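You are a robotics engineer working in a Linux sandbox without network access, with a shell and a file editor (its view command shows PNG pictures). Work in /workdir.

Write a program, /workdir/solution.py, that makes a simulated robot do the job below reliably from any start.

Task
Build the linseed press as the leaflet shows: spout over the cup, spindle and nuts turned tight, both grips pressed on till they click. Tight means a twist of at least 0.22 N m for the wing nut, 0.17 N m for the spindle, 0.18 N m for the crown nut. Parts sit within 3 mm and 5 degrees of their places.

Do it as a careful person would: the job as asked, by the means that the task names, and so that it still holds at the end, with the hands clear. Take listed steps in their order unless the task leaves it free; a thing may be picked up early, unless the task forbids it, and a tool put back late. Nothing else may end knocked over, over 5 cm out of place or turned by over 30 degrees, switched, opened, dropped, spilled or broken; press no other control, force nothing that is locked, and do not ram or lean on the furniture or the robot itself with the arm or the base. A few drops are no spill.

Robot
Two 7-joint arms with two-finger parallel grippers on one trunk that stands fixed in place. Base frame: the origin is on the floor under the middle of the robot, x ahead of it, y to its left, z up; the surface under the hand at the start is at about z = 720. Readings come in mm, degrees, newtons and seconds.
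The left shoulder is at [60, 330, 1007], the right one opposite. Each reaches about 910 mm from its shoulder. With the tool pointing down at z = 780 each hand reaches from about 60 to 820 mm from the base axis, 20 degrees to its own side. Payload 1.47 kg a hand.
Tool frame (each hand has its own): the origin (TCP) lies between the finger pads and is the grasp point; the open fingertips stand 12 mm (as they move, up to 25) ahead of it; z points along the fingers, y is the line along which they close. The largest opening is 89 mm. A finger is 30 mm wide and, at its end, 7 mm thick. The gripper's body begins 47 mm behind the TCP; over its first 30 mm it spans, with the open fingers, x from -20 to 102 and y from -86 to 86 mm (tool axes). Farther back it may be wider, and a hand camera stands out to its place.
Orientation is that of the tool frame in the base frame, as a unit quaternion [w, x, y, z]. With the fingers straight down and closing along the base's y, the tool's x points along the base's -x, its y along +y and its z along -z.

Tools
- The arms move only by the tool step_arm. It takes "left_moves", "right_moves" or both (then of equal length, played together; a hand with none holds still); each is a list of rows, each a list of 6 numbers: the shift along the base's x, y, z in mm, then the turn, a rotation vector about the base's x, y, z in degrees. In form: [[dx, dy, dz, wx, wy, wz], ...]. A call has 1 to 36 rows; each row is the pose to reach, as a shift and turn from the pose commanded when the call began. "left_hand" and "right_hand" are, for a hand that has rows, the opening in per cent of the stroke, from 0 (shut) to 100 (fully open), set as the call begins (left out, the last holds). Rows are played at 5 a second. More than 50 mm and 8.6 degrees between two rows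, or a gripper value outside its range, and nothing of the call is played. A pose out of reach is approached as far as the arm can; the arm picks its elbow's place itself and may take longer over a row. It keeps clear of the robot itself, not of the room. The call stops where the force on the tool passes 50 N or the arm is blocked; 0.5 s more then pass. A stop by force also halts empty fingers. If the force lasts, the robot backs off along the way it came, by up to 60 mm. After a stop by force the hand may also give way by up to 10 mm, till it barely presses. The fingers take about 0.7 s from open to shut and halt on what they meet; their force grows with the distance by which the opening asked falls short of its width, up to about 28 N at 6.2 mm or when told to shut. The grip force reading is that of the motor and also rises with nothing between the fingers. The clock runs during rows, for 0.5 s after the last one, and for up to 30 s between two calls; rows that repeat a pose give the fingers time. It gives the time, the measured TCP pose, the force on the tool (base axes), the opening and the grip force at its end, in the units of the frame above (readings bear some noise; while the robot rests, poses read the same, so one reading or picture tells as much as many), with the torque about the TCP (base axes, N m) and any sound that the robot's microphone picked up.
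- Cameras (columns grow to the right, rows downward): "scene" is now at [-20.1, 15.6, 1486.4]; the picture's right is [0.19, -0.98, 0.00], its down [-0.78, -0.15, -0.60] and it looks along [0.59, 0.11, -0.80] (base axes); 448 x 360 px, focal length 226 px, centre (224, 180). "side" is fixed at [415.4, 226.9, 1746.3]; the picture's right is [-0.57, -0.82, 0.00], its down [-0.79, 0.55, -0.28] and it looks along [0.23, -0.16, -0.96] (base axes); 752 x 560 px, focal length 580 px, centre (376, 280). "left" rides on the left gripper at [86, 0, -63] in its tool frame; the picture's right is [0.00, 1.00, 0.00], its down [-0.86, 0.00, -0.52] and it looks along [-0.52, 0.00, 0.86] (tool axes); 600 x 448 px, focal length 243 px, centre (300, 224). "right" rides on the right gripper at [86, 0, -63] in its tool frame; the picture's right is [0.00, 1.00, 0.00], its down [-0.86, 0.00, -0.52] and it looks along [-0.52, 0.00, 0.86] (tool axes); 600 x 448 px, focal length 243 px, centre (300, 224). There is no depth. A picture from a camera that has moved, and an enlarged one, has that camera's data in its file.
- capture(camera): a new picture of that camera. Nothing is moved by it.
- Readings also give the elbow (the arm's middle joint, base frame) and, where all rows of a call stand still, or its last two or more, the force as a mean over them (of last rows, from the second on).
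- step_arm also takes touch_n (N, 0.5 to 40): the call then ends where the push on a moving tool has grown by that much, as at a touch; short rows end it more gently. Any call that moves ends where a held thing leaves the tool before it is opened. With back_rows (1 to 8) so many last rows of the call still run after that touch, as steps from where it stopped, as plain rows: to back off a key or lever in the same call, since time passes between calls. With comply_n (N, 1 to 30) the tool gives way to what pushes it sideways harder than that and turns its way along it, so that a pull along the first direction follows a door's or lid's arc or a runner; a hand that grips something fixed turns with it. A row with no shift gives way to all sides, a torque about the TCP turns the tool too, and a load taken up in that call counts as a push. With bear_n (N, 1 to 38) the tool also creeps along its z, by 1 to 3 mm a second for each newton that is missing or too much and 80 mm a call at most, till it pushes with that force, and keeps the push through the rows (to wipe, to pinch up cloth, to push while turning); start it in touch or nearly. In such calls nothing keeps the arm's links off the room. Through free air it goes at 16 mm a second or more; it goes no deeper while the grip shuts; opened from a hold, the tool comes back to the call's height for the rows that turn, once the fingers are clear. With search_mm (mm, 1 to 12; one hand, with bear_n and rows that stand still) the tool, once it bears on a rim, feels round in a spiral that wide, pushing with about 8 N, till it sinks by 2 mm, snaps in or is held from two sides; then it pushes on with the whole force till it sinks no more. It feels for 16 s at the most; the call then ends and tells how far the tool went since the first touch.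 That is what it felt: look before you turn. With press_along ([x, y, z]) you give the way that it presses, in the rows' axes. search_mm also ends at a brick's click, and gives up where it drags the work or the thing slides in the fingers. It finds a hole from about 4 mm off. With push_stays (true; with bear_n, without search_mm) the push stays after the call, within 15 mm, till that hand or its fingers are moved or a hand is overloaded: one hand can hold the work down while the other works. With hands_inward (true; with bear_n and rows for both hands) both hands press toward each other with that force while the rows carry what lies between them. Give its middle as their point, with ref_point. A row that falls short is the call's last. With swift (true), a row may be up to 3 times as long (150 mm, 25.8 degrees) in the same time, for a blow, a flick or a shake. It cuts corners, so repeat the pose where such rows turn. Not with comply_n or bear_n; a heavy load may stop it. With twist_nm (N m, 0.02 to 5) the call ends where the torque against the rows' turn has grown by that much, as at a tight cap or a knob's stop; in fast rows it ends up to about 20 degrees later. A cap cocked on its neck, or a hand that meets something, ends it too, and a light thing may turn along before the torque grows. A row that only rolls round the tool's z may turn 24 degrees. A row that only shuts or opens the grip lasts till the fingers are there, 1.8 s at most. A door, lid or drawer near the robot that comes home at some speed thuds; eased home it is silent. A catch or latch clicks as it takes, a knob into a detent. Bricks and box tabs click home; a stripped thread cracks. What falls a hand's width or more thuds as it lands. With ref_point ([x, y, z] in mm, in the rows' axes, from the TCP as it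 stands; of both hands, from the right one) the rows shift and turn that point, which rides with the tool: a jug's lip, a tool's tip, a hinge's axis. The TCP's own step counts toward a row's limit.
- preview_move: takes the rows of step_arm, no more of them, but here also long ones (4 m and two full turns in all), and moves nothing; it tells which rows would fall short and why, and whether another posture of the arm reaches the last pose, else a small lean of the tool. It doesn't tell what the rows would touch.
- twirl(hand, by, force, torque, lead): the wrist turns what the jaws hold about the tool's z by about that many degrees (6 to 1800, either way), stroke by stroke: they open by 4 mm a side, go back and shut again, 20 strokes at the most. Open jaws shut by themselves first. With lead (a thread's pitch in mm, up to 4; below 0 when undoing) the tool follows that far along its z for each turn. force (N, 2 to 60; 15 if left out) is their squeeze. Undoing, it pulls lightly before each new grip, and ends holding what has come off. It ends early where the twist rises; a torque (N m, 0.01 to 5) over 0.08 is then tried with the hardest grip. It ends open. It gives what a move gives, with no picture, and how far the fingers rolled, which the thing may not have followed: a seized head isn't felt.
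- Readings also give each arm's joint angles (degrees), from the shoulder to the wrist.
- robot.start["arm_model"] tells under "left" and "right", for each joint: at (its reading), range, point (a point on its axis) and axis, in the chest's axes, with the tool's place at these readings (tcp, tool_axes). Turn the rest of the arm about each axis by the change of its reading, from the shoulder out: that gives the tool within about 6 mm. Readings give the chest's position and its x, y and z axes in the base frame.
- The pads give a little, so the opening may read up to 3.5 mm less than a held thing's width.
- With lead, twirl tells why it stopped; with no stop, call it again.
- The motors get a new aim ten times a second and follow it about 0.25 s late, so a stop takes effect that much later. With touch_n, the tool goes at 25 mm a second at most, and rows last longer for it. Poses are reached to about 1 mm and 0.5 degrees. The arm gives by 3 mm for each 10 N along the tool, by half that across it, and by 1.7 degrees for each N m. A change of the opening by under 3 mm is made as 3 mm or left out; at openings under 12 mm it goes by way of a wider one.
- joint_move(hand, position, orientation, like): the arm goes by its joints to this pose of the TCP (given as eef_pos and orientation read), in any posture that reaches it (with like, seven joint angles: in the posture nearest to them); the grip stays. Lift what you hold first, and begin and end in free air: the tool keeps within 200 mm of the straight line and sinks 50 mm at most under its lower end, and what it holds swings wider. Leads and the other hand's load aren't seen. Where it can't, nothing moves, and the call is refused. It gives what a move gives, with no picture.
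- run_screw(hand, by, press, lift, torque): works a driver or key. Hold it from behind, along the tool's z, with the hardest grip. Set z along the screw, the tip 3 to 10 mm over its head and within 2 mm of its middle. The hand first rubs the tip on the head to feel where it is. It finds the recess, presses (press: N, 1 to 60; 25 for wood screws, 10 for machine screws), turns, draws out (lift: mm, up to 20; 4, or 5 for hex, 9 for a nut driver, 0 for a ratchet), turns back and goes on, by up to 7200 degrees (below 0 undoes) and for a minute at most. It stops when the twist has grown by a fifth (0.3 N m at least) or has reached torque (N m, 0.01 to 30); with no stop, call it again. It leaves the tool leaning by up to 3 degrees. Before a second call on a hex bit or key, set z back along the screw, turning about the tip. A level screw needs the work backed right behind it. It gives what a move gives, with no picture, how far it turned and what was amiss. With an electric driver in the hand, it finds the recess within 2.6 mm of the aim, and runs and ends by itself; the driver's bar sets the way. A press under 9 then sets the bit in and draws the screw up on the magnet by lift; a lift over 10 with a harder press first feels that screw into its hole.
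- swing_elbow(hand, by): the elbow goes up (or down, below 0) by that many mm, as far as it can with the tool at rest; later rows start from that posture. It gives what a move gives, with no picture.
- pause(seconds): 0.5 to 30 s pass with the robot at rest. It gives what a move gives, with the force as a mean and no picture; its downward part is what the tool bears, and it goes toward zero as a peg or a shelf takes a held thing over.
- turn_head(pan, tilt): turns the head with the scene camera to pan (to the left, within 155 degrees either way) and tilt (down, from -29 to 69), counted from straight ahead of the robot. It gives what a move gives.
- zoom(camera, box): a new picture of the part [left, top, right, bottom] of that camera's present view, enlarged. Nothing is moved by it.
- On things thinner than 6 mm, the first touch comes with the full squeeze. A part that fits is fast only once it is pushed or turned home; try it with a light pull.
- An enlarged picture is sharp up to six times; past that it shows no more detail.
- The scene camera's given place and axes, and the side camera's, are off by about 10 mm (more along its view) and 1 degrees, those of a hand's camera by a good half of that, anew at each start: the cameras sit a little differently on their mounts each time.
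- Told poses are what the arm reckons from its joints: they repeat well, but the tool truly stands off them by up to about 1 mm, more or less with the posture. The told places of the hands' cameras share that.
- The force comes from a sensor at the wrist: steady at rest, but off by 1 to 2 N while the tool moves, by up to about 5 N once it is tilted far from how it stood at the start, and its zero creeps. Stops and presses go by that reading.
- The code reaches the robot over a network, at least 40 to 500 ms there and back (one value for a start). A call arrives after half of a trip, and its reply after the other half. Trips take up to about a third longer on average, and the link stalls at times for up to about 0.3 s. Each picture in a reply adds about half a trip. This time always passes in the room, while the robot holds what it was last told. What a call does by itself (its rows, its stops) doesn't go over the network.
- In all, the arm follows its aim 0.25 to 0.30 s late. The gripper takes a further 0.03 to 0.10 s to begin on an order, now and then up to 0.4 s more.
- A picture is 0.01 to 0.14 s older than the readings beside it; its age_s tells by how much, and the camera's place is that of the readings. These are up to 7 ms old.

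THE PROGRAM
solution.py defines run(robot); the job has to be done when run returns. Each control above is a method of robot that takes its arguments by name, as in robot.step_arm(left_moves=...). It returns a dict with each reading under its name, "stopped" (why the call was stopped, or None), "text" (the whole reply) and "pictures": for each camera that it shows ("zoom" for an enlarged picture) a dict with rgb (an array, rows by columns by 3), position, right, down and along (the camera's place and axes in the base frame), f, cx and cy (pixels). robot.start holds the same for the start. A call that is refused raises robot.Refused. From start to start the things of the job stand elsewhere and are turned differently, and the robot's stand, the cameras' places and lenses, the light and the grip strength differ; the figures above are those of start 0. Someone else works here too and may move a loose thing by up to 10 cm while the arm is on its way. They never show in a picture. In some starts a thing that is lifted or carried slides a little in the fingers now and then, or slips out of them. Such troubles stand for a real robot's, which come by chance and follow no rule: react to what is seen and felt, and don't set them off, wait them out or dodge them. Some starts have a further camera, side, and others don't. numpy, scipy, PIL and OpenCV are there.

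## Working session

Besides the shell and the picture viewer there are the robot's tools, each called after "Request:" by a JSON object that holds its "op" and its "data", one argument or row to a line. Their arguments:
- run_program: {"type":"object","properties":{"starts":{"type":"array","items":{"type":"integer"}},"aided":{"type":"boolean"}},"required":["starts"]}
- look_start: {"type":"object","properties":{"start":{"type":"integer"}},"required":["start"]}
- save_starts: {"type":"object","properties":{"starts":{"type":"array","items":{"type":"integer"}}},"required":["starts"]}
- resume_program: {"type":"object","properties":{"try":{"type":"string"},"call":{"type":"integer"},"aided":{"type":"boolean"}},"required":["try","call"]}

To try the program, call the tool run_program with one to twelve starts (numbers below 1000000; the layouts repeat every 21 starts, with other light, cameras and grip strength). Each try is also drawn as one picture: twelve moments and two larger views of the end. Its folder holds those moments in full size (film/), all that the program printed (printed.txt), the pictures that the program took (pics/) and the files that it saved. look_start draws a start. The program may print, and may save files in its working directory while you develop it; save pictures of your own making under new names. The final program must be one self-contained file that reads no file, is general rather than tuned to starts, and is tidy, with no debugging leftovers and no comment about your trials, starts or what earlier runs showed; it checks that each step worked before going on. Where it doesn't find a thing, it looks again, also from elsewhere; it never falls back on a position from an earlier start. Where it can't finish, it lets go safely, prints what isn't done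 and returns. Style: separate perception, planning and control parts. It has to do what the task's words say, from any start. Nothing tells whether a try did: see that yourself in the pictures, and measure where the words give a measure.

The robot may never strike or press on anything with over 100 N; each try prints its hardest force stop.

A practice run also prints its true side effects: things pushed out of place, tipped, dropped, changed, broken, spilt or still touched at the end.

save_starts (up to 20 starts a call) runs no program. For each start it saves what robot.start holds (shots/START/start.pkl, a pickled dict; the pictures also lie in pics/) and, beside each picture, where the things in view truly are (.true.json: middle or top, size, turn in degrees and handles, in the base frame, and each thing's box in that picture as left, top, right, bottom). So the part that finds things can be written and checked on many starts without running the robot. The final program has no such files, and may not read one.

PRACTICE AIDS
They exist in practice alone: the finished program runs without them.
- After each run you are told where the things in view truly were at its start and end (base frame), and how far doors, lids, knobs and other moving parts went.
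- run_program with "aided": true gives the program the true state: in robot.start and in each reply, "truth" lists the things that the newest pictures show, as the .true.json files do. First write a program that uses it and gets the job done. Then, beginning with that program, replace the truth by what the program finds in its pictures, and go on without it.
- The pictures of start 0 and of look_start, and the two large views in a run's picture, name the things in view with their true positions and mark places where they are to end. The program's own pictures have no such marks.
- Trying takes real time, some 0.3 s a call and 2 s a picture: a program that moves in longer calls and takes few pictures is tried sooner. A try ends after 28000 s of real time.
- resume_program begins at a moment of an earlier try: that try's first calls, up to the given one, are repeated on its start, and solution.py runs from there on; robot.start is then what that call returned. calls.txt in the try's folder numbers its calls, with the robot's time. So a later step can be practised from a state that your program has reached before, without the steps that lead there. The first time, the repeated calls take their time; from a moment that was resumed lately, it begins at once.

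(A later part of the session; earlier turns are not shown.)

```bash
cd /workdir && cat src/a_geometry.py src/b_parts.py
```

```text
import collections
import copy
import functools
import itertools
import re

import cv2
import numpy as np
from scipy.spatial.transform import Rotation

# =============================================================================
# Geometry: poses are 4x4 matrices, lengths are mm and angles are degrees
# =============================================================================

X, Y, Z = np.eye(3)


def norm(v):
    return float(np.linalg.norm(v))


def unit(v):
    v = np.asarray(v, float)
    return v / np.maximum(np.linalg.norm(v, axis=-1, keepdims=True), 1e-12)


def wrap(angle, period=360.0):
    return (angle + period / 2) % period - period / 2


def bearing(v):
    return float(np.degrees(np.arctan2(v[1], v[0])))


def heading(angle):
    return np.array([np.cos(np.radians(angle)), np.sin(np.radians(angle)), 0.0])


def angle_between(a, b):
    return float(np.degrees(np.arccos(np.clip(unit(a) @ unit(b), -1, 1))))


def rotation(vector):
    """The matrix of a rotation vector."""
    return cv2.Rodrigues(np.radians(np.asarray(vector, float)))[0]


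def rotation_vector(matrix):
    return np.degrees(Rotation.from_matrix(matrix[:3, :3]).as_rotvec())


def frame(position=(0, 0, 0), axes=None):
    pose = np.eye(4)
    pose[:3, 3] = position
    if axes is not None:
        pose[:3, :3] = axes[:3, :3]
    return pose


def shift(x=0.0, y=0.0, z=0.0):
    return frame((x, y, z))


def turn(x=0.0, y=0.0, z=0.0):
    return frame(axes=rotation((x, y, z)))


def inverse(pose):
    back = pose[:3, :3].T
    return frame(-back @ pose[:3, 3], back)


def thinned(points, spacing):
    """One point from each cube of that size."""
    return points[np.unique((points // spacing) @ (1.0, 4096.0, 4096.0 ** 2), return_index=True)[1]]


def apply(pose, points):
    return np.asarray(points, float) @ pose[:3, :3].T + pose[:3, 3]


def moved(pose, by):
    return frame(pose[:3, 3] + by, pose)


def turned_about(pose, pivot, vector):
    """The pose after a turn by a rotation vector about a point, both in the base frame."""
    matrix = rotation(vector)
    return frame(pivot + matrix @ (pose[:3, 3] - pivot), matrix @ pose[:3, :3])


def swing(source, target):
    """The shortest rotation vector that takes one direction to another."""
    return unit(np.cross(source, target)) * angle_between(source, target)


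def between(a, b, share):
    """The pose at a share of the straight way from a to b."""
    vector = rotation_vector(b[:3, :3] @ a[:3, :3].T)
    return frame(a[:3, 3] + share * (b[:3, 3] - a[:3, 3]), rotation(vector * share) @ a[:3, :3])


def distance(a, b):
    """How far two poses are apart, as a length and an angle."""
    return norm(a[:3, 3] - b[:3, 3]), norm(rotation_vector(a[:3, :3] @ b[:3, :3].T))


def lean(pose):
    return angle_between(pose[:3, 2], Z)


def yaw(pose):
    return bearing(pose[:3, 0])


class Solid:
    """A convex or hollow piece of a shape, described by a flat outline in its own frame."""

    SKIN = 0.25  # a ray is hidden only where it runs deeper than this through the solid

    def __init__(self, outline, low, high, place, drawn, opaque=True):
        self.outline = np.array(outline, float)
        self.low, self.high = np.array(low, float), np.array(high, float)
        self.place = np.eye(4) if place is None else place
        self.back = inverse(self.place)
        self.drawn, self.opaque = drawn, opaque
        self.cell = max(0.1, np.ptp(self.outline, axis=0).max() / 700)
        self.corner = self.outline.min(0) - 1
        raster = np.zeros(((self.outline.max(0) + 1 - self.corner) / self.cell).astype(int)[::-1], np.uint8)
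        cv2.fillPoly(raster, [np.round((self.outline - self.corner) / self.cell).astype(np.int32)], 1)
        self.raster = cv2.distanceTransform(raster, cv2.DIST_L2, 3) * self.cell > self.SKIN + self.cell

    def placed(self, pose):
        other = copy.copy(self)
        other.place = pose @ self.place
        other.back = inverse(other.place)
        return other

    def rim(self, step):
        """Evenly spread points on the flat outline."""
        return np.vstack([np.linspace(a, b, int(norm(b - a) / step) + 1, endpoint=False)
                          for a, b in zip(self.outline, np.roll(self.outline, -1, 0))])

    def covers(self, a, b):
        rows, columns = self.raster.shape
        i = np.clip(((a - self.corner[0]) / self.cell + 0.5).astype(int), 0, columns - 1)
        j = np.clip(((b - self.corner[1]) / self.cell + 0.5).astype(int), 0, rows - 1)
        return self.raster[j, i]

    def hides(self, points, eye):
        """Which of the points cannot be seen from the eye, both in the shape's frame."""
        start = apply(self.back, points)
        ray = apply(self.back, eye) - start
        ray[np.abs(ray) < 1e-9] = 1e-9
        a, b = (self.low - start) / ray, (self.high - start) / ray
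        enter = np.maximum(np.minimum(a, b).max(1), 0)
        leave = np.minimum(np.maximum(a, b).min(1), 1)
        hidden = leave > enter
        if hidden.any():
            steps = enter[hidden, None] + (leave - enter)[hidden, None] * np.linspace(0.01, 0.99, 28) ** 1.4
            hidden[hidden] = self.inside(start[hidden, None] + steps[..., None] * ray[hidden, None]).any(1)
        return hidden

    @staticmethod
    def line(a, b, step):
        count = max(1, int(norm(b - a) / step))
        share = (np.arange(count)[:, None] + 0.5) / count
        return a + share * (b - a), np.tile(unit(b - a), (count, 1))

    def edges(self, eye, step):
        """Points and tangents on the sharp edges and on the silhouette, in the shape's frame."""
        pieces = self.local_edges(apply(self.back, eye), step) if self.drawn else []
        if not pieces:
            return np.zeros((0, 3)), np.zeros((0, 3))
        points, tangents = (np.vstack(column) for column in zip(*pieces))
        return apply(self.place, points), tangents @ self.place[:3, :3].T


class Lathe(Solid):
    """A profile of (radius, z) corners turned about z. A third entry marks a corner as smooth."""

    def __init__(self, profile, place=None, drawn=True):
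        self.sharp = [corner[:2] for corner in profile if len(corner) == 2 and corner[0] > 0]
        outline = np.array([corner[:2] for corner in profile], float)
        self.sides = [(a, b) for a, b in zip(outline[:-1], outline[1:]) if b[1] > a[1] and a[0] + b[0] > 0]
        radius = outline[:, 0].max()
        low, high = (-radius, -radius, outline[:, 1].min()), (radius, radius, outline[:, 1].max())
        outline = outline.copy()
        outline[outline[:, 0] == 0, 0] = -1
        super().__init__(outline, low, high, place, drawn)

    def inside(self, p):
        return self.covers(np.hypot(p[..., 0], p[..., 1]), p[..., 2])

    def surface(self, step):
        rings = []
        for radius, z in self.rim(step):
            angles = np.linspace(0, 2 * np.pi, int(2 * np.pi * max(radius, 0) / step) + 1, endpoint=False)
            rings.append(np.column_stack([radius * np.cos(angles), radius * np.sin(angles), 0 * angles + z]))
        return apply(self.place, np.vstack(rings))

    def local_edges(self, eye, step):
        pieces = []
        for radius, z in self.sharp:
            angles = np.linspace(0, 2 * np.pi, max(8, int(2 * np.pi * radius / step)), endpoint=False)
            c, s = np.cos(angles), np.sin(angles)
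            pieces.append((np.column_stack([radius * c, radius * s, 0 * c + z]), np.column_stack([-s, c, 0 * c])))
        for (r0, z0), (r1, z1) in self.sides:
            cosine = (r0 + (r1 - r0) / (z1 - z0) * (eye[2] - z0)) / max(np.hypot(eye[0], eye[1]), 1e-6)
            if abs(cosine) < 1 and np.hypot(r1 - r0, z1 - z0) > step / 2:
                for sign in (1, -1):
                    radial = heading(bearing(eye) + sign * np.degrees(np.arccos(cosine)))
                    pieces.append(self.line(r0 * radial + z0 * Z, r1 * radial + z1 * Z, step))
        return pieces


class Prism(Solid):
    """An outline of (x, y) corners drawn out along z."""

    def __init__(self, outline, bottom, top, place=None, drawn=True, opaque=True):
        outline = np.array(outline, float)
        super().__init__(outline, (*outline.min(0), bottom), (*outline.max(0), top), place, drawn, opaque)

    def inside(self, p):
        level = (p[..., 2] > self.low[2] + self.SKIN) & (p[..., 2] < self.high[2] - self.SKIN)
        return level & self.covers(p[..., 0], p[..., 1])

    def surface(self, step):
        cap = np.mgrid[self.low[0]:self.high[0]:step, self.low[1]:self.high[1]:step].reshape(2, -1).T
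        cap, rim = cap[self.covers(*cap.T)], self.rim(step)
        levels = np.linspace(self.low[2], self.high[2], int((self.high[2] - self.low[2]) / step) + 2)
        layers = [(rim, z) for z in levels] + [(cap, levels[0]), (cap, levels[-1])]
        return apply(self.place, np.vstack([np.column_stack([flat, np.full(len(flat), z)]) for flat, z in layers]))

    def local_edges(self, eye, step):
        corners = np.column_stack([self.outline, np.zeros(len(self.outline))])
        bottom, top = self.low[2] * Z, self.high[2] * Z
        pieces = []
        for before, corner, after in zip(np.roll(corners, 1, 0), corners, np.roll(corners, -1, 0)):
            if norm(after - corner) > step / 2:
                pieces += [self.line(corner + level, after + level, step) for level in (bottom, top)]
            facing = [np.cross(side, eye - corner)[2] > 0 for side in (corner - before, after - corner)]
            if facing[0] != facing[1] or angle_between(corner - before, after - corner) > 40:
                pieces.append(self.line(corner + bottom, corner + top, step))
        return pieces


def block(xs, ys, zs, place=None, **looks):
    return Prism([(xs[0], ys[0]), (xs[1], ys[0]), (xs[1], ys[1]), (xs[0], ys[1])], *zs, place, **looks)


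def rounded(corners, radius):
    """A convex, anticlockwise outline with its corners rounded."""
    corners = np.array(corners, float)
    outline = []
    for before, corner, after in zip(np.roll(corners, 1, 0), corners, np.roll(corners, -1, 0)):
        first = bearing(corner - before) - 90
        sweep = wrap(bearing(after - corner) - 90 - first)
        centre = corner - heading(first + sweep / 2)[:2] * radius / np.cos(np.radians(sweep / 2))
        outline += [centre + radius * heading(a)[:2] for a in np.linspace(first, first + sweep, 5)]
    return outline


class Shape:
    """A union of solids."""

    def __init__(self, *solids):
        self.solids = solids
        corners = np.vstack([apply(s.place, list(itertools.product(*zip(s.low, s.high)))) for s in solids])
        self.low, self.high = corners.min(0), corners.max(0)
        self.middle = (self.low + self.high) / 2
        self.radius = norm(self.high - self.low) / 2
        self.corners = np.array(list(itertools.product(*zip(self.low, self.high))))

    def hides(self, points, eye):
        hidden = np.zeros(len(points), bool)
        for solid in self.solids:
            if solid.opaque:
                hidden[~hidden] = solid.hides(points[~hidden], eye)
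        return hidden

    def surface(self):
        return np.vstack([solid.surface(1.2) for solid in self.solids]).astype(np.float32)

    def placed(self, pose):
        return [solid.placed(pose) for solid in self.solids]

    def edges(self, eye, step):
        points, tangents = zip(*(solid.edges(eye, step) for solid in self.solids))
        return np.vstack(points), np.vstack(tangents)


# =============================================================================
# The kit and the hand: shapes in their own frames, z up as the leaflet draws them
# =============================================================================

TABLE = 720.0
ROD_X, ROD_TOP, SEAT_Y = 68.0, 182.0, -79.0
PIN_X, PIN_TOP = 52.0, 28.0
RACK_PEG_X, RACK_TOP = 60.0, 12.0


class Hold:
    """Where the fingers may close on a part: along a span of a line that runs with its z.

    turns lists the ways that the fingers may close, counted from the part's y; None allows all.
    With wall, they close on a wall that far from the line.
    """

    def __init__(self, width, span, x=0.0, turns=None, cost=0.0, wall=0.0):
        self.width, self.span, self.x, self.cost, self.wall = width, span, x, cost, wall
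        self.turns = range(0, 360, 15) if turns is None else [a + half for a in turns for half in (0, 180)]


class Kind:
    """A sort of part.

    period: after how many degrees about z it looks the same again, 0 if it is round.
    rests: the turns about x that it can lie in; the first `usual` of them are those of a kit laid out.
    staged: those in which it may be set down between two grasps; from a small one it tips upright.
    two_ended: it is the same upside down. give: how far a soft part may be squeezed.
    """

    def __init__(self, name, solids, colour, count=1, period=0, holds=(), rests=(0,), usual=1, staged=(0, 25, 90),
                 two_ended=False, give=None):
        self.name, self.colour, self.count, self.period, self.holds = name, colour, count, period, holds
        self.shape = Shape(*solids)
        self.rests, self.usual, self.staged, self.two_ended, self.give = rests, usual, staged, two_ended, give

    def resting(self, x, y, angle, rest=0, spin=0):
        """The pose on the table with the part's middle over x, y."""
        pose = turn(z=angle) @ turn(x=rest) @ turn(z=spin)
        middle = apply(pose, self.shape.middle)
        return moved(pose, (x - middle[0], y - middle[1], TABLE - self.depth(rest, spin)))

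    @functools.cache
    def depth(self, rest, spin):
        return float(apply(turn(x=rest) @ turn(z=spin), self.shape.surface)[:, 2].min())

    def headings(self, rest, step):
        """The turns about the vertical that look different in that rest."""
        period = self.period if rest % 180 == 0 else 360
        return np.arange(0, period, step) if period else [0]


def both_ends(make):
    return [make(turn(z=angle)) for angle in (0, 180)]


BASE = Kind("base", [
    Prism(rounded([(-97.8, 57.8), (-97.8, -29.8), (-49.7, -107.8), (49.7, -107.8), (97.8, -29.8), (97.8, 57.8)], 15),
          1.5, 13.7),
    *both_ends(lambda end: Lathe([(0, 12), (3.9, 12, 0), (3.9, 180), (3, ROD_TOP), (0, ROD_TOP)], end @ shift(ROD_X))),
    Lathe([(0, 12), (18, 12, 0), (18, 46, 0), (48, 46, 0), (48, 51.7), (0, 51.7)]),
    Lathe([(22.2, 14), (25.3, 14, 0), (25.3, 18.4), (23.8, 18.4), (22.2, 17, 0)], shift(y=SEAT_Y)),
    *[block((42.6, 46.5), (-6, 6), (51, 57.5), turn(z=angle), drawn=False) for angle in (90, 20, 160, -38, -142)],
    *[block(xs, (-48, -43), (51, 57.5), drawn=False) for xs in ((-15, -10.5), (10.5, 15))],
], "green", period=360, holds=[Hold(7.8, (20, 60), x) for x in (-ROD_X, ROD_X)])

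RACK = Kind("rack", [
    block((-85, 85), (-28, 28), (0, 11)),
    Lathe([(6.6, 11, 0), (11.9, 11, 0), (11.9, 40.5), (6.6, 40.5)]),
    *both_ends(lambda end: Lathe([(0, 11), (4, 11), (4, 52), (0, 52)], end @ shift(RACK_PEG_X), drawn=False)),
], "wood", period=180)

CUP = Kind("cup", [
    Lathe([(0, 0), (19, 0), (21, 2), (21, 31.9), (19.4, 33), (17.9, 31.9), (17.9, 3, 0), (0, 3)]),
], "steel", holds=[Hold(42, (3, 31))], rests=(0, 90, 180))

PAN = Kind("pan", [
    Lathe([(0, 0), (42, 0), (42, 17.1), (39, 17.1), (39, 3), (5, 3), (5, 8.7), (3.5, 11.2), (0, 11.2)]),
    *[block(xs, (-65.8, -41), (0, 17.1)) for xs in ((-9.6, -6.9), (6.9, 9.6))],
    block((-9.6, 9.6), (-65.8, -41), (0, 3), drawn=False),
], "steel", period=360, rests=(0, 180),
    holds=[Hold(84, (1, 17), turns=range(45, 136, 15)), Hold(7.4, (5, 17), cost=8, wall=38.3)])

PLATE = Kind("plate", [
    Lathe([(5.5, 0), (21.6, 0), (21.6, 10.4), (20.1, 12), (18.3, 12), (17.3, 11, 0), (16.4, 12), (12.4, 12),
           (11.4, 11, 0), (10.4, 12), (5.5, 12)]),
], "brass", holds=[Hold(43.2, (0.5, 10.4))], rests=(0, 180, 90))

RING = Kind("ring", [
    Lathe([(22.2, 4.7), (25.6, 4.7, 0), (25.6, 0), (29.2, 0), (29.2, 17.1), (28.5, 17.9), (25.2, 17.9), (25.2, 20.8),
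           (24.2, 21.8), (23.2, 21.8), (22.2, 20.8)]),
], "steel", count=3, holds=[Hold(58.4, (0.5, 17))], rests=(0, 180, 90))

PUCK = Kind("puck", [
    Lathe([(0, 0), (19.5, 0, 0), (21, 1.5), (21, 22), (19, 24), (0, 24)]),
], "wood", holds=[Hold(42, (2, 22))], rests=(0, 90), two_ended=True, give=1.5)

PISTON = Kind("piston", [
    Lathe([(0, 0), (20.3, 0, 0), (21.7, 1.5), (21.7, 19), (20.7, 20), (12, 20, 0), (12, 35), (11, 36, 0), (0, 36)]),
], "green", holds=[Hold(24, (21, 35)), Hold(43.4, (2, 19), cost=2)], rests=(0, 90, 180, 122))

PILLAR = Kind("pillar", [
    Lathe([(4.55, 1.5), (6.1, 0), (10, 0), (10, 125), (6.1, 125), (4.55, 123.5)]),
], "steel", count=2, holds=[Hold(20, (95, 124)), Hold(20, (60, 90), cost=2)], rests=(90, 0), usual=0, staged=(90,),
    two_ended=True)

CROSSHEAD = Kind("crosshead", [
    *both_ends(lambda end: Lathe([(4.7, 0), (14, 0), (14, 17.6), (4.7, 17.6)], end @ shift(ROD_X))),
    *both_ends(lambda end: Prism([(14, 0), (58, 0), (58, 14.5), (14, 20.5)], -9, 9, end @ turn(x=90))),
    Lathe([(6.5, 0), (17, 0), (17, 23.6), (8, 23.6), (6.5, 22.2)]),
], "green", period=180, rests=(0, 90, 180), staged=(0,),
    holds=[Hold(34, (1, 23), turns=(-15, 0, 15)),
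           *[Hold(18, (1, 16), x, turns=(0,), cost=6) for x in (-36, 36)],
           *[Hold(28, (1, 17), x, turns=(-30, -15, 0, 15, 30), cost=12) for x in (-ROD_X, ROD_X)]])

WASHER = Kind("washer", [
    Lathe([(4.55, 1.05), (5.55, 0), (12, 0), (12, 6), (5.55, 6), (4.55, 4.95)]),
], "steel", count=2, holds=[Hold(24, (0, 6))], two_ended=True)

WING_NUT = Kind("wing nut", [
    Lathe([(4.3, 0), (9.1, 0), (9.1, 11.6), (4.3, 11.6)]),
    *both_ends(lambda end: Prism([(8, 0.6), (9.3, 0.6), (19.7, 12.8), (19.1, 19.1), (14.2, 19.8), (7.9, 11.6)],
                                 -1.7, 1.7, end @ turn(x=90))),
], "brass", count=2, period=180, rests=(0, 180, 125), staged=(0, 25, 125),
    holds=[Hold(18.2, (0, 11.5), turns=(0,)), Hold(18.2, (0, 11.5), turns=(-20, 20), cost=5),
           Hold(39.4, (12, 19), turns=(90,), cost=8)])

SPINDLE_BODY = Lathe([(0, 0), (3, 0), (4.8, 3.1, 0), (4.8, 23, 0), (5.85, 23), (5.85, 53, 0), (12.8, 53, 0), (13.9, 54.1),
                      (13.9, 66.1), (12.8, 67.2, 0), (2.9, 67.2, 0), (2.9, 90.2), (1.7, 91.5, 0), (0, 91.5)])
SPINDLE = Kind("spindle", [
    SPINDLE_BODY, Lathe([(0, 67), (6, 67, 0), (6, 78.8, 0), (0, 78.8)], drawn=False),
], "steel", holds=[Hold(27.8, (54, 66)), Hold(11.7, (25, 51), cost=5)], rests=(80, 114), staged=(80,))
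SPINDLE_WITH_DRIVE = Shape(SPINDLE_BODY, block((-5.9, 5.9), (-3.9, 3.9), (67.2, 78.6)))

BAR = Kind("bar", [
    *both_ends(lambda end: Lathe([(0, 0), (12, 0), (12, 11), (4, 11, 0), (4, 26.3), (3, PIN_TOP), (0, PIN_TOP)],
                                 end @ shift(PIN_X))),
    *both_ends(lambda end: Prism([(12, -8.45), (44, -6.3), (44, 6.3), (12, 8.45)], 0, 11.9, end)),
    block((-13.3, 13.3), (-11.4, 11.4), (0, 11.9)),
    block((-6.45, 6.45), (-4.5, 4.5), (6, 11.9), opaque=False),
], "green", period=180, rests=(0, 90, 180), staged=(0, 20, 90),
    holds=[Hold(22.8, (0.5, 11.5), turns=(0,)), *[Hold(8, (13, 26), x, cost=12) for x in (-PIN_X, PIN_X)]])

CROWN = Kind("crown nut", [
    Lathe([(3.2, 10), (3.2, 0), (13.4, 0), (13.4, 15.3), (11, 18, 0), (6, 20.3, 0), (0, 21)]),
], "brass", holds=[Hold(26.8, (0.5, 15))], rests=(0, 90, 180))

GRIP = Kind("grip", [
    Lathe([(0, 17), (4.2, 17, 0), (4.2, 1.2), (5.5, 0), (9.5, 0), (11.5, 18), (11.5, 28, 0), (9, 33), (0, 33)]),
], "wood", count=2, holds=[Hold(23, (17, 29))], rests=(90, 83.7, 0, 180), usual=2, staged=(0, 90))

KINDS = [BASE, RACK, CROSSHEAD, BAR, PISTON, PLATE, CROWN, WING_NUT, PUCK, GRIP, PAN, RING, CUP, WASHER, SPINDLE, PILLAR]

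STROKE = 88.8
CAMERA_MOUNT = frame((86, 0, -63), np.array([[0, 1, 0], [-0.85618, 0, -0.51668], [-0.51668, 0, 0.85618]]).T)
PAD_HALF, PAD_SETBACK, PAD_LENGTH = 14.65, 1.55, 37.4


def fingertip(opening):
    """How far the fingertips stand ahead of the TCP."""
    return np.sqrt(55 ** 2 - (opening / 2 - 9) ** 2) - 30.45


FINGER = Shape(
    Prism(rounded([(-PAD_HALF, -38.95), (PAD_HALF, -38.95), (PAD_HALF, -PAD_SETBACK), (-PAD_HALF, -PAD_SETBACK)], 3),
          -2.1, -0.06),
    Prism([(-15.8, -40.1), (15.8, -40.1)] + rounded([(-15.8, -40), (15.8, -40), (15.8, 0), (-15.8, 0)], 4.2)[10:],
          -7.07, -2.1),
    block((-7.7, 7.7), (-40, -11.55), (-14.04, -7.07)),
    block((-12, 12), (-62, -33), (-28, -7.5), drawn=False),
    block((-8, 8), (-56, -40.6), (-25, -3), drawn=False),
)


def finger_shape(opening):
    """Both fingers in the tool frame."""
    return Shape(*[solid for side in (0, 180)
                   for solid in FINGER.placed(turn(z=side) @ shift(0, opening / 2, fingertip(opening)) @ turn(x=90))])
```

```bash
cd /workdir && cat src/c_edges.py src/d_detect.py
```

```text
# =============================================================================
# Perception: fitting shapes to the edges in pictures
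# =============================================================================

class View:
    """A picture with the place of its camera and the things known to stand in the way."""

    def __init__(self, picture, camera, blockers=()):
        self.rgb = picture["rgb"]
        self.camera = camera
        self.focal = float(picture["f"])
        self.centre = np.array([picture["cx"], picture["cy"]], float) - 0.5
        self.size = np.array(self.rgb.shape[1::-1])
        self.blockers = list(blockers)
        self.tone = cv2.GaussianBlur(np.sqrt(self.rgb.astype(np.float32) + 6), (0, 0), 0.8)
        slope = np.linalg.norm(self.tone[::3, 2::3] - self.tone[::3, :-2:3], axis=2) / 2
        self.noise = max(float(np.quantile(slope, 0.35)), 0.012)
        self.oriented = {}

    def around(self, points, margin):
        """The piece of this view that shows the points, with a margin in pixels."""
        pixels = self.project(points)
        low = np.clip(pixels.min(0) - margin, 0, self.size - 16).astype(int)
        high = np.clip(pixels.max(0) + margin, low + 16, self.size).astype(int)
        piece = copy.copy(self)
        piece.rgb, piece.tone = (np.array(image[low[1]:high[1], low[0]:high[0]]) for image in (self.rgb, self.tone))
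        piece.centre, piece.size, piece.oriented = self.centre - low, high - low, {}
        return piece

    @property
    def eye(self):
        return self.camera[:3, 3]

    def project(self, points, camera=None):
        camera = self.camera if camera is None else camera
        local = (np.asarray(points, float) - camera[:3, 3]) @ camera[:3, :3]
        return self.centre + self.focal * local[..., :2] / np.maximum(local[..., 2:], 1e-3)

    def shows(self, points, margin=4):
        pixels = self.project(points)
        ahead = (points - self.eye) @ self.camera[:3, 2] > 10
        return ahead & np.all((pixels > margin) & (pixels < self.size - 1 - margin), axis=-1)

    def hidden(self, points):
        hidden = np.zeros(len(points), bool)
        for shape, pose in self.blockers:
            back = inverse(pose)
            hidden[~hidden] = shape.hides(apply(back, points[~hidden]), apply(back, self.eye))
        return hidden

    def pixel_size(self, point):
        return max((point - self.eye) @ self.camera[:3, 2], 10.0) / self.focal

    def on_level(self, pixel, z):
        """Where the ray through a pixel meets a level plane."""
        ray = self.camera[:3, :3] @ np.append((np.asarray(pixel) - self.centre) / self.focal, 1)
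        return self.eye + ray * (z - self.eye[2]) / ray[2]

    def sample(self, pixels, image=None):
        grid = np.ascontiguousarray(pixels.reshape(len(pixels), -1, 2), np.float32)
        values = cv2.remap(self.tone if image is None else image, grid, None, cv2.INTER_LINEAR,
                           borderMode=cv2.BORDER_REPLICATE)
        return values.reshape(*pixels.shape[:-1], -1)

    def edge_maps(self, shrink):
        """For eight directions, how clearly an edge with that normal runs near each pixel."""
        if shrink not in self.oriented:
            tone = cv2.resize(self.tone, None, fx=1 / shrink, fy=1 / shrink, interpolation=cv2.INTER_AREA)
            gx, gy = (cv2.Sobel(tone, cv2.CV_32F, *order) / 8 for order in ((1, 0), (0, 1)))
            xx, xy, yy = (gx * gx).sum(2), (gx * gy).sum(2), (gy * gy).sum(2)
            strength = np.sqrt(xx + yy)
            around = cv2.blur(strength, (9, 9))
            clear = strength ** 2 / (strength ** 2 + around ** 2 + (2.5 * self.noise) ** 2)
            direction = np.arctan2(2 * xy, xx - yy)
            maps = [clear * np.maximum(np.cos(direction - k * np.pi / 4), 0) ** 3 for k in range(8)]
            self.oriented[shrink] = [cv2.GaussianBlur(cv2.dilate(m.astype(np.float32), np.ones((2, 2))), (0, 0), 0.7)
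                                     for m in maps]
        return self.oriented[shrink]


class Outline:
    """The edge points of a shape that a view should show, and the edges really found near them."""

    def __init__(self, view, shape, pose, spacing=5.0):
        self.view = view
        eye = apply(inverse(pose), view.eye)
        step = max(spacing * view.pixel_size(apply(pose, shape.middle)), 0.4)
        points, tangents = shape.edges(eye, step)
        keep = view.shows(apply(pose, points))
        keep[keep] = ~shape.hides(points[keep], eye)
        keep[keep] = ~view.hidden(apply(pose, points[keep]))
        self.points, self.tangents = points[keep], tangents[keep]
        self.lay(pose)

    def __len__(self):
        return len(self.points)

    def lay(self, pose):
        self.pixels = self.view.project(apply(pose, self.points))
        self.along = unit(self.view.project(apply(pose, self.points + 0.1 * self.tangents)) - self.pixels)
        self.normals = self.along[:, ::-1] * (1, -1)

    def search(self, reach):
        """Finds, along each normal, the sub-pixel offsets of edges and how clear they are."""
        across = np.arange(-reach - 2, reach + 3.0)
        grid = (self.pixels[:, None, None] + across[None, :, None, None] * self.normals[:, None, None]
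                + np.arange(-3, 4, 1.5)[None, None, :, None] * self.along[:, None, None])
        profile = self.view.sample(grid).mean(2)
        slope = np.linalg.norm(profile[:, 2:] - profile[:, :-2], axis=2) / 2
        before, middle, after = slope[:, :-2], slope[:, 1:-1], slope[:, 2:]
        peak = (middle >= before) & (middle > after)
        self.offsets = across[2:-2] + 0.5 * (before - after) / np.minimum(before - 2 * middle + after, -1e-6) * peak
        floor = 2.2 * self.view.noise + 0.15 * slope.max(1, keepdims=True)
        self.clarity = peak * middle ** 4 / (middle ** 4 + floor ** 4)

    def pull(self, at, spread):
        """For model edges at these offsets: the way to the edges that match them, and their weight."""
        gap = self.offsets - at[:, None]
        weight = self.clarity * np.exp(-0.5 * (gap / spread) ** 2)
        total = weight.sum(1)
        return (weight * gap).sum(1) / np.maximum(total, 1e-9), total / (total + 0.15)

    def agreement(self):
        """For each edge point, how well an edge of the picture lies right on it."""
        self.search(3)
        return (self.clarity * np.exp(-0.5 * (self.offsets / 1.2) ** 2)).max(1)

    def votes(self, reach, shrink):
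        """The mean edge response for each shift of the whole outline by up to reach shrunk pixels."""
        maps = self.view.edge_maps(shrink)
        rows, columns = maps[0].shape
        total = np.zeros((2 * reach + 1, 2 * reach + 1), np.float32)
        kinds = np.round(np.arctan2(self.normals[:, 1], self.normals[:, 0]) * 8 / np.pi).astype(int) % 8
        weights = (np.bincount(kinds)[kinds] + 3.0) ** -0.5
        corners = np.round((self.pixels + 0.5) / shrink).astype(int) - reach
        for (u, v), kind, weight in zip(corners, kinds, weights / weights.sum()):
            u0, v0, u1, v1 = max(u, 0), max(v, 0), min(u + len(total), columns), min(v + len(total), rows)
            if u1 > u0 and v1 > v0:
                total[v0 - v:v1 - v, u0 - u:u1 - u] += weight * maps[kind][v0:v1, u0:u1]
        return total


def adjust(scene, slack, spreads=(4.0, 2.5, 1.5, 1.0)):
    """Finds the parameters that lay the model's edges on those of the pictures.

    scene(parameters) lists (view, camera, shape, pose); slack tells how far each parameter may
    be off zero. Returns the parameters, the share of edges that agree and the number of points.
    """
    slack = np.asarray(slack, float)
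    values = np.zeros(len(slack))
    outlines = []
    for index, spread in enumerate(spreads):
        items = scene(values)
        if index in (0, 2):
            outlines = [Outline(view, shape, view.camera @ inverse(camera) @ pose)
                        for view, camera, shape, pose in items]
        used = [k for k, outline in enumerate(outlines) if len(outline)]
        if not used:
            return values, 0.0, 0
        nudged = [scene(values + 0.01 * step) for step in np.eye(len(values))]
        slopes = []
        for k in used:
            outline, (view, camera, _, pose) = outlines[k], items[k]
            outline.lay(view.camera @ inverse(camera) @ pose)
            outline.search(int(2.5 * spread) + 2)
            pixels = np.array([view.project(apply(other[k][3], outline.points), other[k][1]) for other in nudged])
            slopes.append(((pixels - outline.pixels) * outline.normals).sum(2).T / 0.01)
        slope = np.vstack(slopes)
        change = np.zeros(len(values))
        for _ in range(6):
            gap, weight = map(np.concatenate, zip(*(outlines[k].pull(s @ change, spread)
                                                    for k, s in zip(used, slopes))))
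            weight = weight / spread ** 2
            matrix = slope.T @ (weight[:, None] * slope) + np.diag(slack ** -2)
            change += np.linalg.solve(matrix, slope.T @ (weight * gap) - (values + change) / slack ** 2)
        values = values + change
    agreement = []
    for outline, (view, camera, _, pose) in zip(outlines, scene(values)):
        if len(outline):
            outline.lay(view.camera @ inverse(camera) @ pose)
            agreement.append(outline.agreement())
    agreement = np.concatenate(agreement)
    return values, float(agreement.mean()), len(agreement)


class Fit:
    """A pose found for a shape, with the share of its edge points that the pictures confirm."""

    CHANCE = 0.35  # about the share that a wrong pose can reach

    def __init__(self, pose, score=0.0, points=0):
        self.pose, self.score, self.points = pose, score, points

    @property
    def evidence(self):
        return (self.score - self.CHANCE) * self.points

    @property
    def sure(self):
        return self.score > 0.5 and self.evidence > 20


def refine(views, shape, pose, slack, axes=None, spreads=(4.0, 2.5, 1.5, 1.0)):
    """Fits a pose that is nearly right. slack: three shifts and three turns along the given axes."""
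    axes = np.eye(3) if axes is None else axes[:3, :3]
    slack = np.asarray(slack, float)
    free = slack > 0
    pivot = apply(pose, shape.middle)

    def placed(values):
        step = np.zeros(6)
        step[free] = values
        return moved(turned_about(pose, pivot, axes @ step[3:]), axes @ step[:3])

    def scene(values):
        at = placed(values)
        return [(view, view.camera, shape, at) for view in views]

    values, score, points = adjust(scene, slack[free], spreads)
    return Fit(placed(values), score, points)


def sweep(view, shape, poses, reach, plane=(X, Y), keep=3):
    """Slides each pose by up to reach in a plane and returns the best few places, best first."""
    found = []
    for pose in poses:
        middle = apply(pose, shape.middle)
        size = view.pixel_size(middle)
        shrink = int(np.clip(round(0.5 / size), 1, 4))
        outline = Outline(view, shape, pose, spacing=4.0 * shrink)
        if len(outline) < 12:
            continue
        middle = apply(pose, outline.points.mean(0))
        slope = np.column_stack([view.project(middle + way) - view.project(middle) for way in plane])
        span = int(min(reach * np.abs(slope).sum(1).max() / shrink, 110)) + 1
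        votes = outline.votes(span, shrink)
        rows, columns = np.nonzero(votes >= cv2.dilate(votes, np.ones((5, 5))))
        steps = np.linalg.solve(slope, np.array([columns - span, rows - span], float) * shrink).T
        scores = votes[rows, columns] * (np.linalg.norm(steps, axis=1) <= reach)
        found += [Fit(moved(pose, steps[k] @ np.array(plane)), float(scores[k]), len(outline))
                  for k in np.argsort(-scores)[:keep] if scores[k] > 0]
    return sorted(found, key=lambda fit: -fit.score)[:keep]


def locate(views, shape, poses, reach, slack, axes=None, keep=3):
    """Searches about the given poses and returns the best fit."""
    plane = (X, Y) if axes is None else (axes[:3, 0], axes[:3, 1])
    fits = [refine(views, shape, rough.pose, slack, axes) for rough in sweep(views[0], shape, poses, reach, plane, keep)]
    return max(fits, key=lambda fit: fit.score, default=Fit(poses[0]))


def follow(view, shape, pose, reach, slack, turns=(0,)):
    """Fits a shape that should have this pose, and searches round it where that does not fit well."""
    fit = refine([view], shape, pose, slack)
    if fit.score < 0.82:
        poses = [turned_about(pose, apply(pose, shape.middle), angle * Z) for angle in turns]
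        other = locate([view], shape, poses, reach, slack)
        if other.score > fit.score + 0.03 and other.evidence > fit.evidence:
            return other
    return fit


def refine_in_all(views, shape, pose, slack):
    """Fits a pose to views from several sides, which may disagree by a trifle. slack is along the shape's axes."""
    pose = refine(views, shape, pose, slack, pose, (9.0, 6.0, 4.0, 3.0)).pose
    fits = [refine([view], shape, pose, (0.6, 0.6, 0.3, 0, 0, 0)) for view in views]
    points = sum(fit.points for fit in fits)
    return Fit(pose, sum(fit.score * fit.points for fit in fits) / max(points, 1), points)


# =============================================================================
# Perception: finding parts on the table
# =============================================================================

COLOURS = ("table", "steel", "green", "brass", "wood", "other", "glare", "unseen")
LIKENESS = {("steel", "glare"): 1, ("brass", "glare"): 0.9, ("brass", "steel"): 0.25, ("brass", "wood"): 0.4,
            ("green", "steel"): 0.2, ("wood", "brass"): 0.4}
PLAN_CELL = 2.0  # mm, the grain of the views from straight above in which parts are sought


def silhouette(view, shape, pose, grow=1.5):
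    """The pixels that a shape covers, grown by some mm."""
    mask = np.zeros(view.size[::-1], np.uint8)
    points = apply(pose, shape.surface)
    points = points[view.shows(points, margin=0)]
    if len(points):
        columns, rows = np.round(view.project(points)).astype(int).T
        mask[rows, columns] = 1
        size = 2 * int(min(np.ceil(grow / view.pixel_size(points.mean(0))), 25)) + 1
        mask = cv2.dilate(mask, cv2.getStructuringElement(cv2.MORPH_ELLIPSE, (size, size)))
    return mask > 0


def stitched(tiles):
    """One picture from rows of equally enlarged pictures that adjoin, with their exposure evened out."""
    def gain(a, b):
        return np.median((a + 1.0) / (b + 1.0), axis=0)

    def joined(pieces, axis):
        for k in range(1, len(pieces)):
            pieces[k] = pieces[k] * gain(pieces[k - 1].take(-1, axis), pieces[k].take(0, axis)).astype(np.float32)
        return np.concatenate(pieces, axis)

    rgb = joined([joined([tile["rgb"].astype(np.float32) for tile in row], 1) for row in tiles], 0)
    return dict(tiles[0][0], rgb=np.clip(rgb, 0, 255).astype(np.uint8))


def colours(view):
    """Labels each pixel by its hue against that of the blue table, which shadows leave alone."""
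    smooth = cv2.GaussianBlur(view.rgb.astype(np.float32), (0, 0), 1.3) + 4
    red, blue = np.log(smooth[..., 0] / smooth[..., 1]), np.log(smooth[..., 2] / smooth[..., 1])
    bluish = (blue - red > 0.15) & (blue > 0.02) & (smooth[..., 1] > 45)
    table = (np.median(red[bluish]), np.median(blue[bluish])) if bluish.mean() > 0.12 else (-0.18, 0.14)
    red, blue = red - table[0], blue - table[1]
    labels = np.select(
        [red > 0.85,
         (red + blue < -0.14) & (red < 0.11),
         (blue < -0.34) & (blue < -0.12 - 1.45 * red),
         red > 0.31,
         (red - blue > 0.13) & (smooth[..., 0] > 235),
         red - blue > 0.13],
        [COLOURS.index(name) for name in ("other", "green", "brass", "wood", "glare", "steel")], 0).astype(np.uint8)
    for shape, pose in view.blockers:
        labels[silhouette(view, shape, pose)] = COLOURS.index("unseen")
    return labels


def from_above(view, labels, z, low, high, cell=PLAN_CELL):
    """The labels as they would lie on a level plane, indexed by x and y from the low corner."""
    camera = np.array([[view.focal, 0, view.centre[0]], [0, view.focal, view.centre[1]], [0, 0, 1]]) @ view.camera[:3, :3].T
    mapping = camera @ np.column_stack([cell * Y, cell * X, np.array([low[0], low[1], z]) - view.eye])
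    rows, columns = (np.subtract(high, low) / cell).astype(int)
    return cv2.warpPerspective(labels, mapping, (columns, rows), flags=cv2.WARP_INVERSE_MAP | cv2.INTER_NEAREST,
                               borderValue=COLOURS.index("unseen"))


@functools.cache
def stencil(kind, rest, angle):
    """A part seen from above: weights that add up to 1 on it, the same round it, and its mean height."""
    points = apply(kind.resting(0, 0, angle, rest), kind.shape.surface)
    half = int(np.abs(points[:, :2]).max() / PLAN_CELL) + 7
    tops = np.zeros((2 * half + 1, 2 * half + 1), np.float32)
    np.maximum.at(tops, tuple(np.round(points[:, :2] / PLAN_CELL).astype(int).T + half), points[:, 2])
    body = (tops > 0).astype(np.uint8)
    away = cv2.distanceTransform(1 - body, cv2.DIST_L2, 3) * PLAN_CELL
    around = (away > 3) & (away < 11)
    return *((mask / mask.sum()).astype(np.float32) for mask in (body, around)), float(points[:, 2].mean())


def proposals(view, labels, kind, rests, low, high):
    """Poses at which a patch of the part's colour, with bare table round it, has about its size and form."""
    found = []
    for rest in rests:
        angles = kind.headings(rest, 10 if np.ptp(kind.shape.corners, axis=0).max() > 70 else 20)
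        plan = from_above(view, labels, stencil(kind, rest, angles[0])[2], low, high)
        own = np.array([LIKENESS.get((kind.colour, name), kind.colour == name) for name in COLOURS], np.float32)[plan]
        crowd = 0.5 * own + np.array([name not in ("table", "unseen") for name in COLOURS], np.float32)[plan]
        answers = np.array([cv2.filter2D(own, -1, body, borderType=cv2.BORDER_CONSTANT) - cv2.filter2D(crowd, -1, around)
                            for body, around, _ in (stencil(kind, rest, angle) for angle in angles)])
        best = answers.max(0)
        for i, j in zip(*np.nonzero((best >= cv2.dilate(best, np.ones((13, 13)))) & (best > 0.18))):
            x, y = low[0] + PLAN_CELL * i, low[1] + PLAN_CELL * j
            likely = [k for k in np.argsort(-answers[:, i, j])[:6] if answers[k, i, j] > best[i, j] - 0.15]
            found.append((float(best[i, j]), [kind.resting(x, y, angles[k], rest) for k in likely]))
    return sorted(found, key=lambda entry: -entry[0])


def on_table_slack(kind, pose, height=1.5):
    """The ways in which a resting part can be off its guessed pose."""
    turning = kind.period or 10 < lean(pose) < 170
    return 4, 4, height, 0, 0, 8 * bool(turning)


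class Thing:
    """A part or fixture, and where it was last seen. A studied one has been seen closely from two sides."""

    def __init__(self, kind, pose, score=1.0, studied=False):
        self.kind, self.pose, self.score, self.studied = kind, pose, score, studied

    @property
    def middle(self):
        return apply(self.pose, self.kind.shape.middle)

    @property
    def points(self):
        return apply(self.pose, self.kind.shape.surface)

    def overlaps(self, other):
        """Whether the two would share much of their ground."""
        if norm((self.middle - other.middle)[:2]) > self.kind.shape.radius + other.kind.shape.radius:
            return False
        mine, theirs = (np.unique((thing.points[::3, :2] // 4) @ (4096, 1)) for thing in (self, other))
        return len(np.intersect1d(mine, theirs)) > 0.3 * min(len(mine), len(theirs))


def sight(view, labels, kinds, low, high, tumbled=False):
    """What could be parts of these kinds in one view, within the given corners of the table."""
    seen = np.array([view.on_level(corner, TABLE) for corner in itertools.product(*zip((0, 0), view.size))])
    if np.all((seen - view.eye) @ view.camera[:3, 2] > 0):
        low, high = np.maximum(low, seen.min(0)[:2]), np.minimum(high, seen.max(0)[:2])
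    if np.any(np.subtract(high, low) < 30):
        return []
    labels = labels.copy()
    things = []
    for kind in kinds:
        rests = kind.rests if tumbled else kind.rests[:kind.usual]
        certain, tries = [], (2 + kind.count) * (1 + tumbled)
        for match, poses in proposals(view, labels, kind, rests, low, high):
            if not tries or len(certain) == kind.count:
                break
            if any(Thing(kind, poses[0]).overlaps(other) for other in certain):
                continue
            tries -= 1
            piece = view.around(np.vstack([apply(pose, kind.shape.corners) for pose in poses]), 30)
            fit = locate([piece], kind.shape, poses, 15, on_table_slack(kind, poses[0]), keep=2)
            whole = view.shows(apply(fit.pose, kind.shape.surface[::50])).mean()
            things.append(Thing(kind, fit.pose, float((fit.score + 0.5 * match) / 1.5 * min(1, 0.4 + 0.7 * whole))))
            if things[-1].score > 0.7:
                labels[silhouette(view, kind.shape, fit.pose, 2.5)] = COLOURS.index("unseen")
                certain.append(things[-1])
    return things


def choose(candidates, wanted, taken=()):
    """The likeliest candidates that leave each other room, as many of each kind as are wanted.

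    A candidate counts for more where several views agree on it.
    """
    def support(thing):
        scores = sorted((other.score for other in candidates if other.kind is thing.kind
                         and norm(other.middle - thing.middle) < 5 and other is not thing), reverse=True)
        return thing.score + 0.15 * min(sum(scores[:1]), thing.score)

    chosen = []
    for thing in sorted(candidates, key=support, reverse=True):
        if (thing.score > 0.4 and sum(other.kind is thing.kind for other in chosen) < wanted.get(thing.kind, 0)
                and not any(thing.overlaps(other) for other in (*taken, *chosen))):
            chosen.append(thing)
    return chosen


def colour_share(view, kind, pose):
    """Whether enough of what a part would cover has its colour, from 0 to 1."""
    if kind.colour == "steel":
        return 1.0
    points = apply(pose, kind.shape.surface[::25])
    points = points[view.shows(points) & ~view.hidden(points)]
    if not len(points):
        return 0.0
    red, green, blue = view.sample(view.project(points), view.rgb)[:, :3].astype(float).T + 4
    own = green > 0.98 * blue if kind.colour == "green" else red > 0.98 * blue
    return min(1.0, 2 * own.mean())


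def strays(view, kind, things):
    """Patches of a part's colour that none of the things accounts for: how unlike the part each is, and where."""
    bare = copy.copy(view)
    bare.blockers = view.blockers[:1]
    own = np.array([LIKENESS.get((kind.colour, name), kind.colour == name) > 0.8 for name in COLOURS])[colours(bare)]
    covered = np.zeros(own.shape, bool)
    for thing in things:
        mask = silhouette(view, thing.kind.shape, thing.pose, 3)
        covered |= mask
        if thing.kind.colour == kind.colour or (thing.kind.colour, kind.colour) == ("brass", "steel"):
            own &= ~mask
        elif thing.kind is BASE and kind.colour == "steel":
            own &= ~silhouette(view, Shape(*BASE.shape.solids[1:3]), thing.pose, 3)
    size = int(2.5 / view.pixel_size(view.on_level(view.size / 2, TABLE))) | 1
    disc = cv2.getStructuringElement(cv2.MORPH_ELLIPSE, (size, size))
    own = cv2.morphologyEx(cv2.morphologyEx(own.astype(np.uint8), cv2.MORPH_CLOSE, disc), cv2.MORPH_OPEN, disc)
    count, patches, facts, centres = cv2.connectedComponentsWithStats(own)
    usual = np.count_nonzero(stencil(kind, kind.rests[0], 0)[0]) * PLAN_CELL ** 2
    found = []
    for k in range(1, count):
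        ratio = facts[k, cv2.CC_STAT_AREA] * view.pixel_size(view.on_level(centres[k], TABLE)) ** 2 / usual
        if 0.15 < ratio < 5:
            ray = np.array([view.on_level(centres[k], z) for z in np.arange(TABLE, TABLE + 260, 3)])
            found.append((abs(np.log(ratio)) + 0.6 * covered[patches == k].mean(), ray[np.argmin(view.hidden(ray))]))
    return found


def identify(views, kind, spot, guesses=()):
    """How a part lies on the surface at a spot, from close views of several sides.

    The guesses and the rests that it has on a flat top are tried first, then all ways of leaning.
    """
    levels = {0.0, max(round(spot[2] - TABLE), 0)} if spot[2] < TABLE + 25 else {spot[2] - TABLE}
    slack = (5, 5, 5, 7, 7, 7 * bool(kind.period))

    def best(attitudes, step, keep):
        rough = []
        for (rest, spin), level in itertools.product(attitudes, levels):
            poses = [moved(kind.resting(*spot[:2], angle, rest, spin), level * Z) for angle in kind.headings(rest, step)]
            rough += sweep(views[0], kind.shape, poses, 20 + 0.3 * kind.shape.radius, keep=2)
        rough.sort(key=lambda fit: -fit.score * fit.points ** 0.2)
        return [refine_in_all(views, kind.shape, fit.pose, slack) for fit in rough[:keep]]

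    def evidence(fit):
        return fit.evidence * min(colour_share(view, kind, fit.pose) for view in views)

    fits = [refine_in_all(views, kind.shape, pose, np.multiply(slack, 0.4)) for pose in guesses]
    fits += best([(rest, 0) for rest in kind.rests], 6 if kind.shape.radius > 45 else 12, 16)
    if max(fits, key=evidence, default=Fit(None)).score < 0.7:
        leans = range(12, 91 if kind.two_ended else 180, 13)
        fits += best(itertools.product(leans, range(0, kind.period or 1, 30)), 15, 12)
    fit = max(fits, key=evidence, default=Fit(None))
    return fit if fit.sure and evidence(fit) > 0.6 * fit.evidence else None


def sight_in_hand(view, kind, tool, in_hand):
    """Fits a held part, which can have slid and turned between the pads. The pose is in the base frame."""
    slack = (2, 0.3, 2, 0.4, 3, 2 * bool(kind.period))
    fit = refine([view], kind.shape, tool @ in_hand, slack, tool)
    if fit.score < 0.7:
        guesses = [tool @ shift(z=depth) @ turn(y=angle) @ in_hand for angle in (0, -6, 6, -13, 13, -22, 22) for depth in (0, 6)]
        fits = [refine([view], kind.shape, rough.pose, (5, 0.3, 5, 0.4, 6, slack[5]), tool)
                for rough in sweep(view, kind.shape, guesses, 12, view.camera[:3, :2].T, keep=5)]
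        fits = [other for other in fits if other.score > fit.score + 0.08
                and abs((inverse(tool) @ other.pose - in_hand)[1, 3]) < 2]
        fit = max([fit, *fits], key=lambda other: other.score)
    return fit
```

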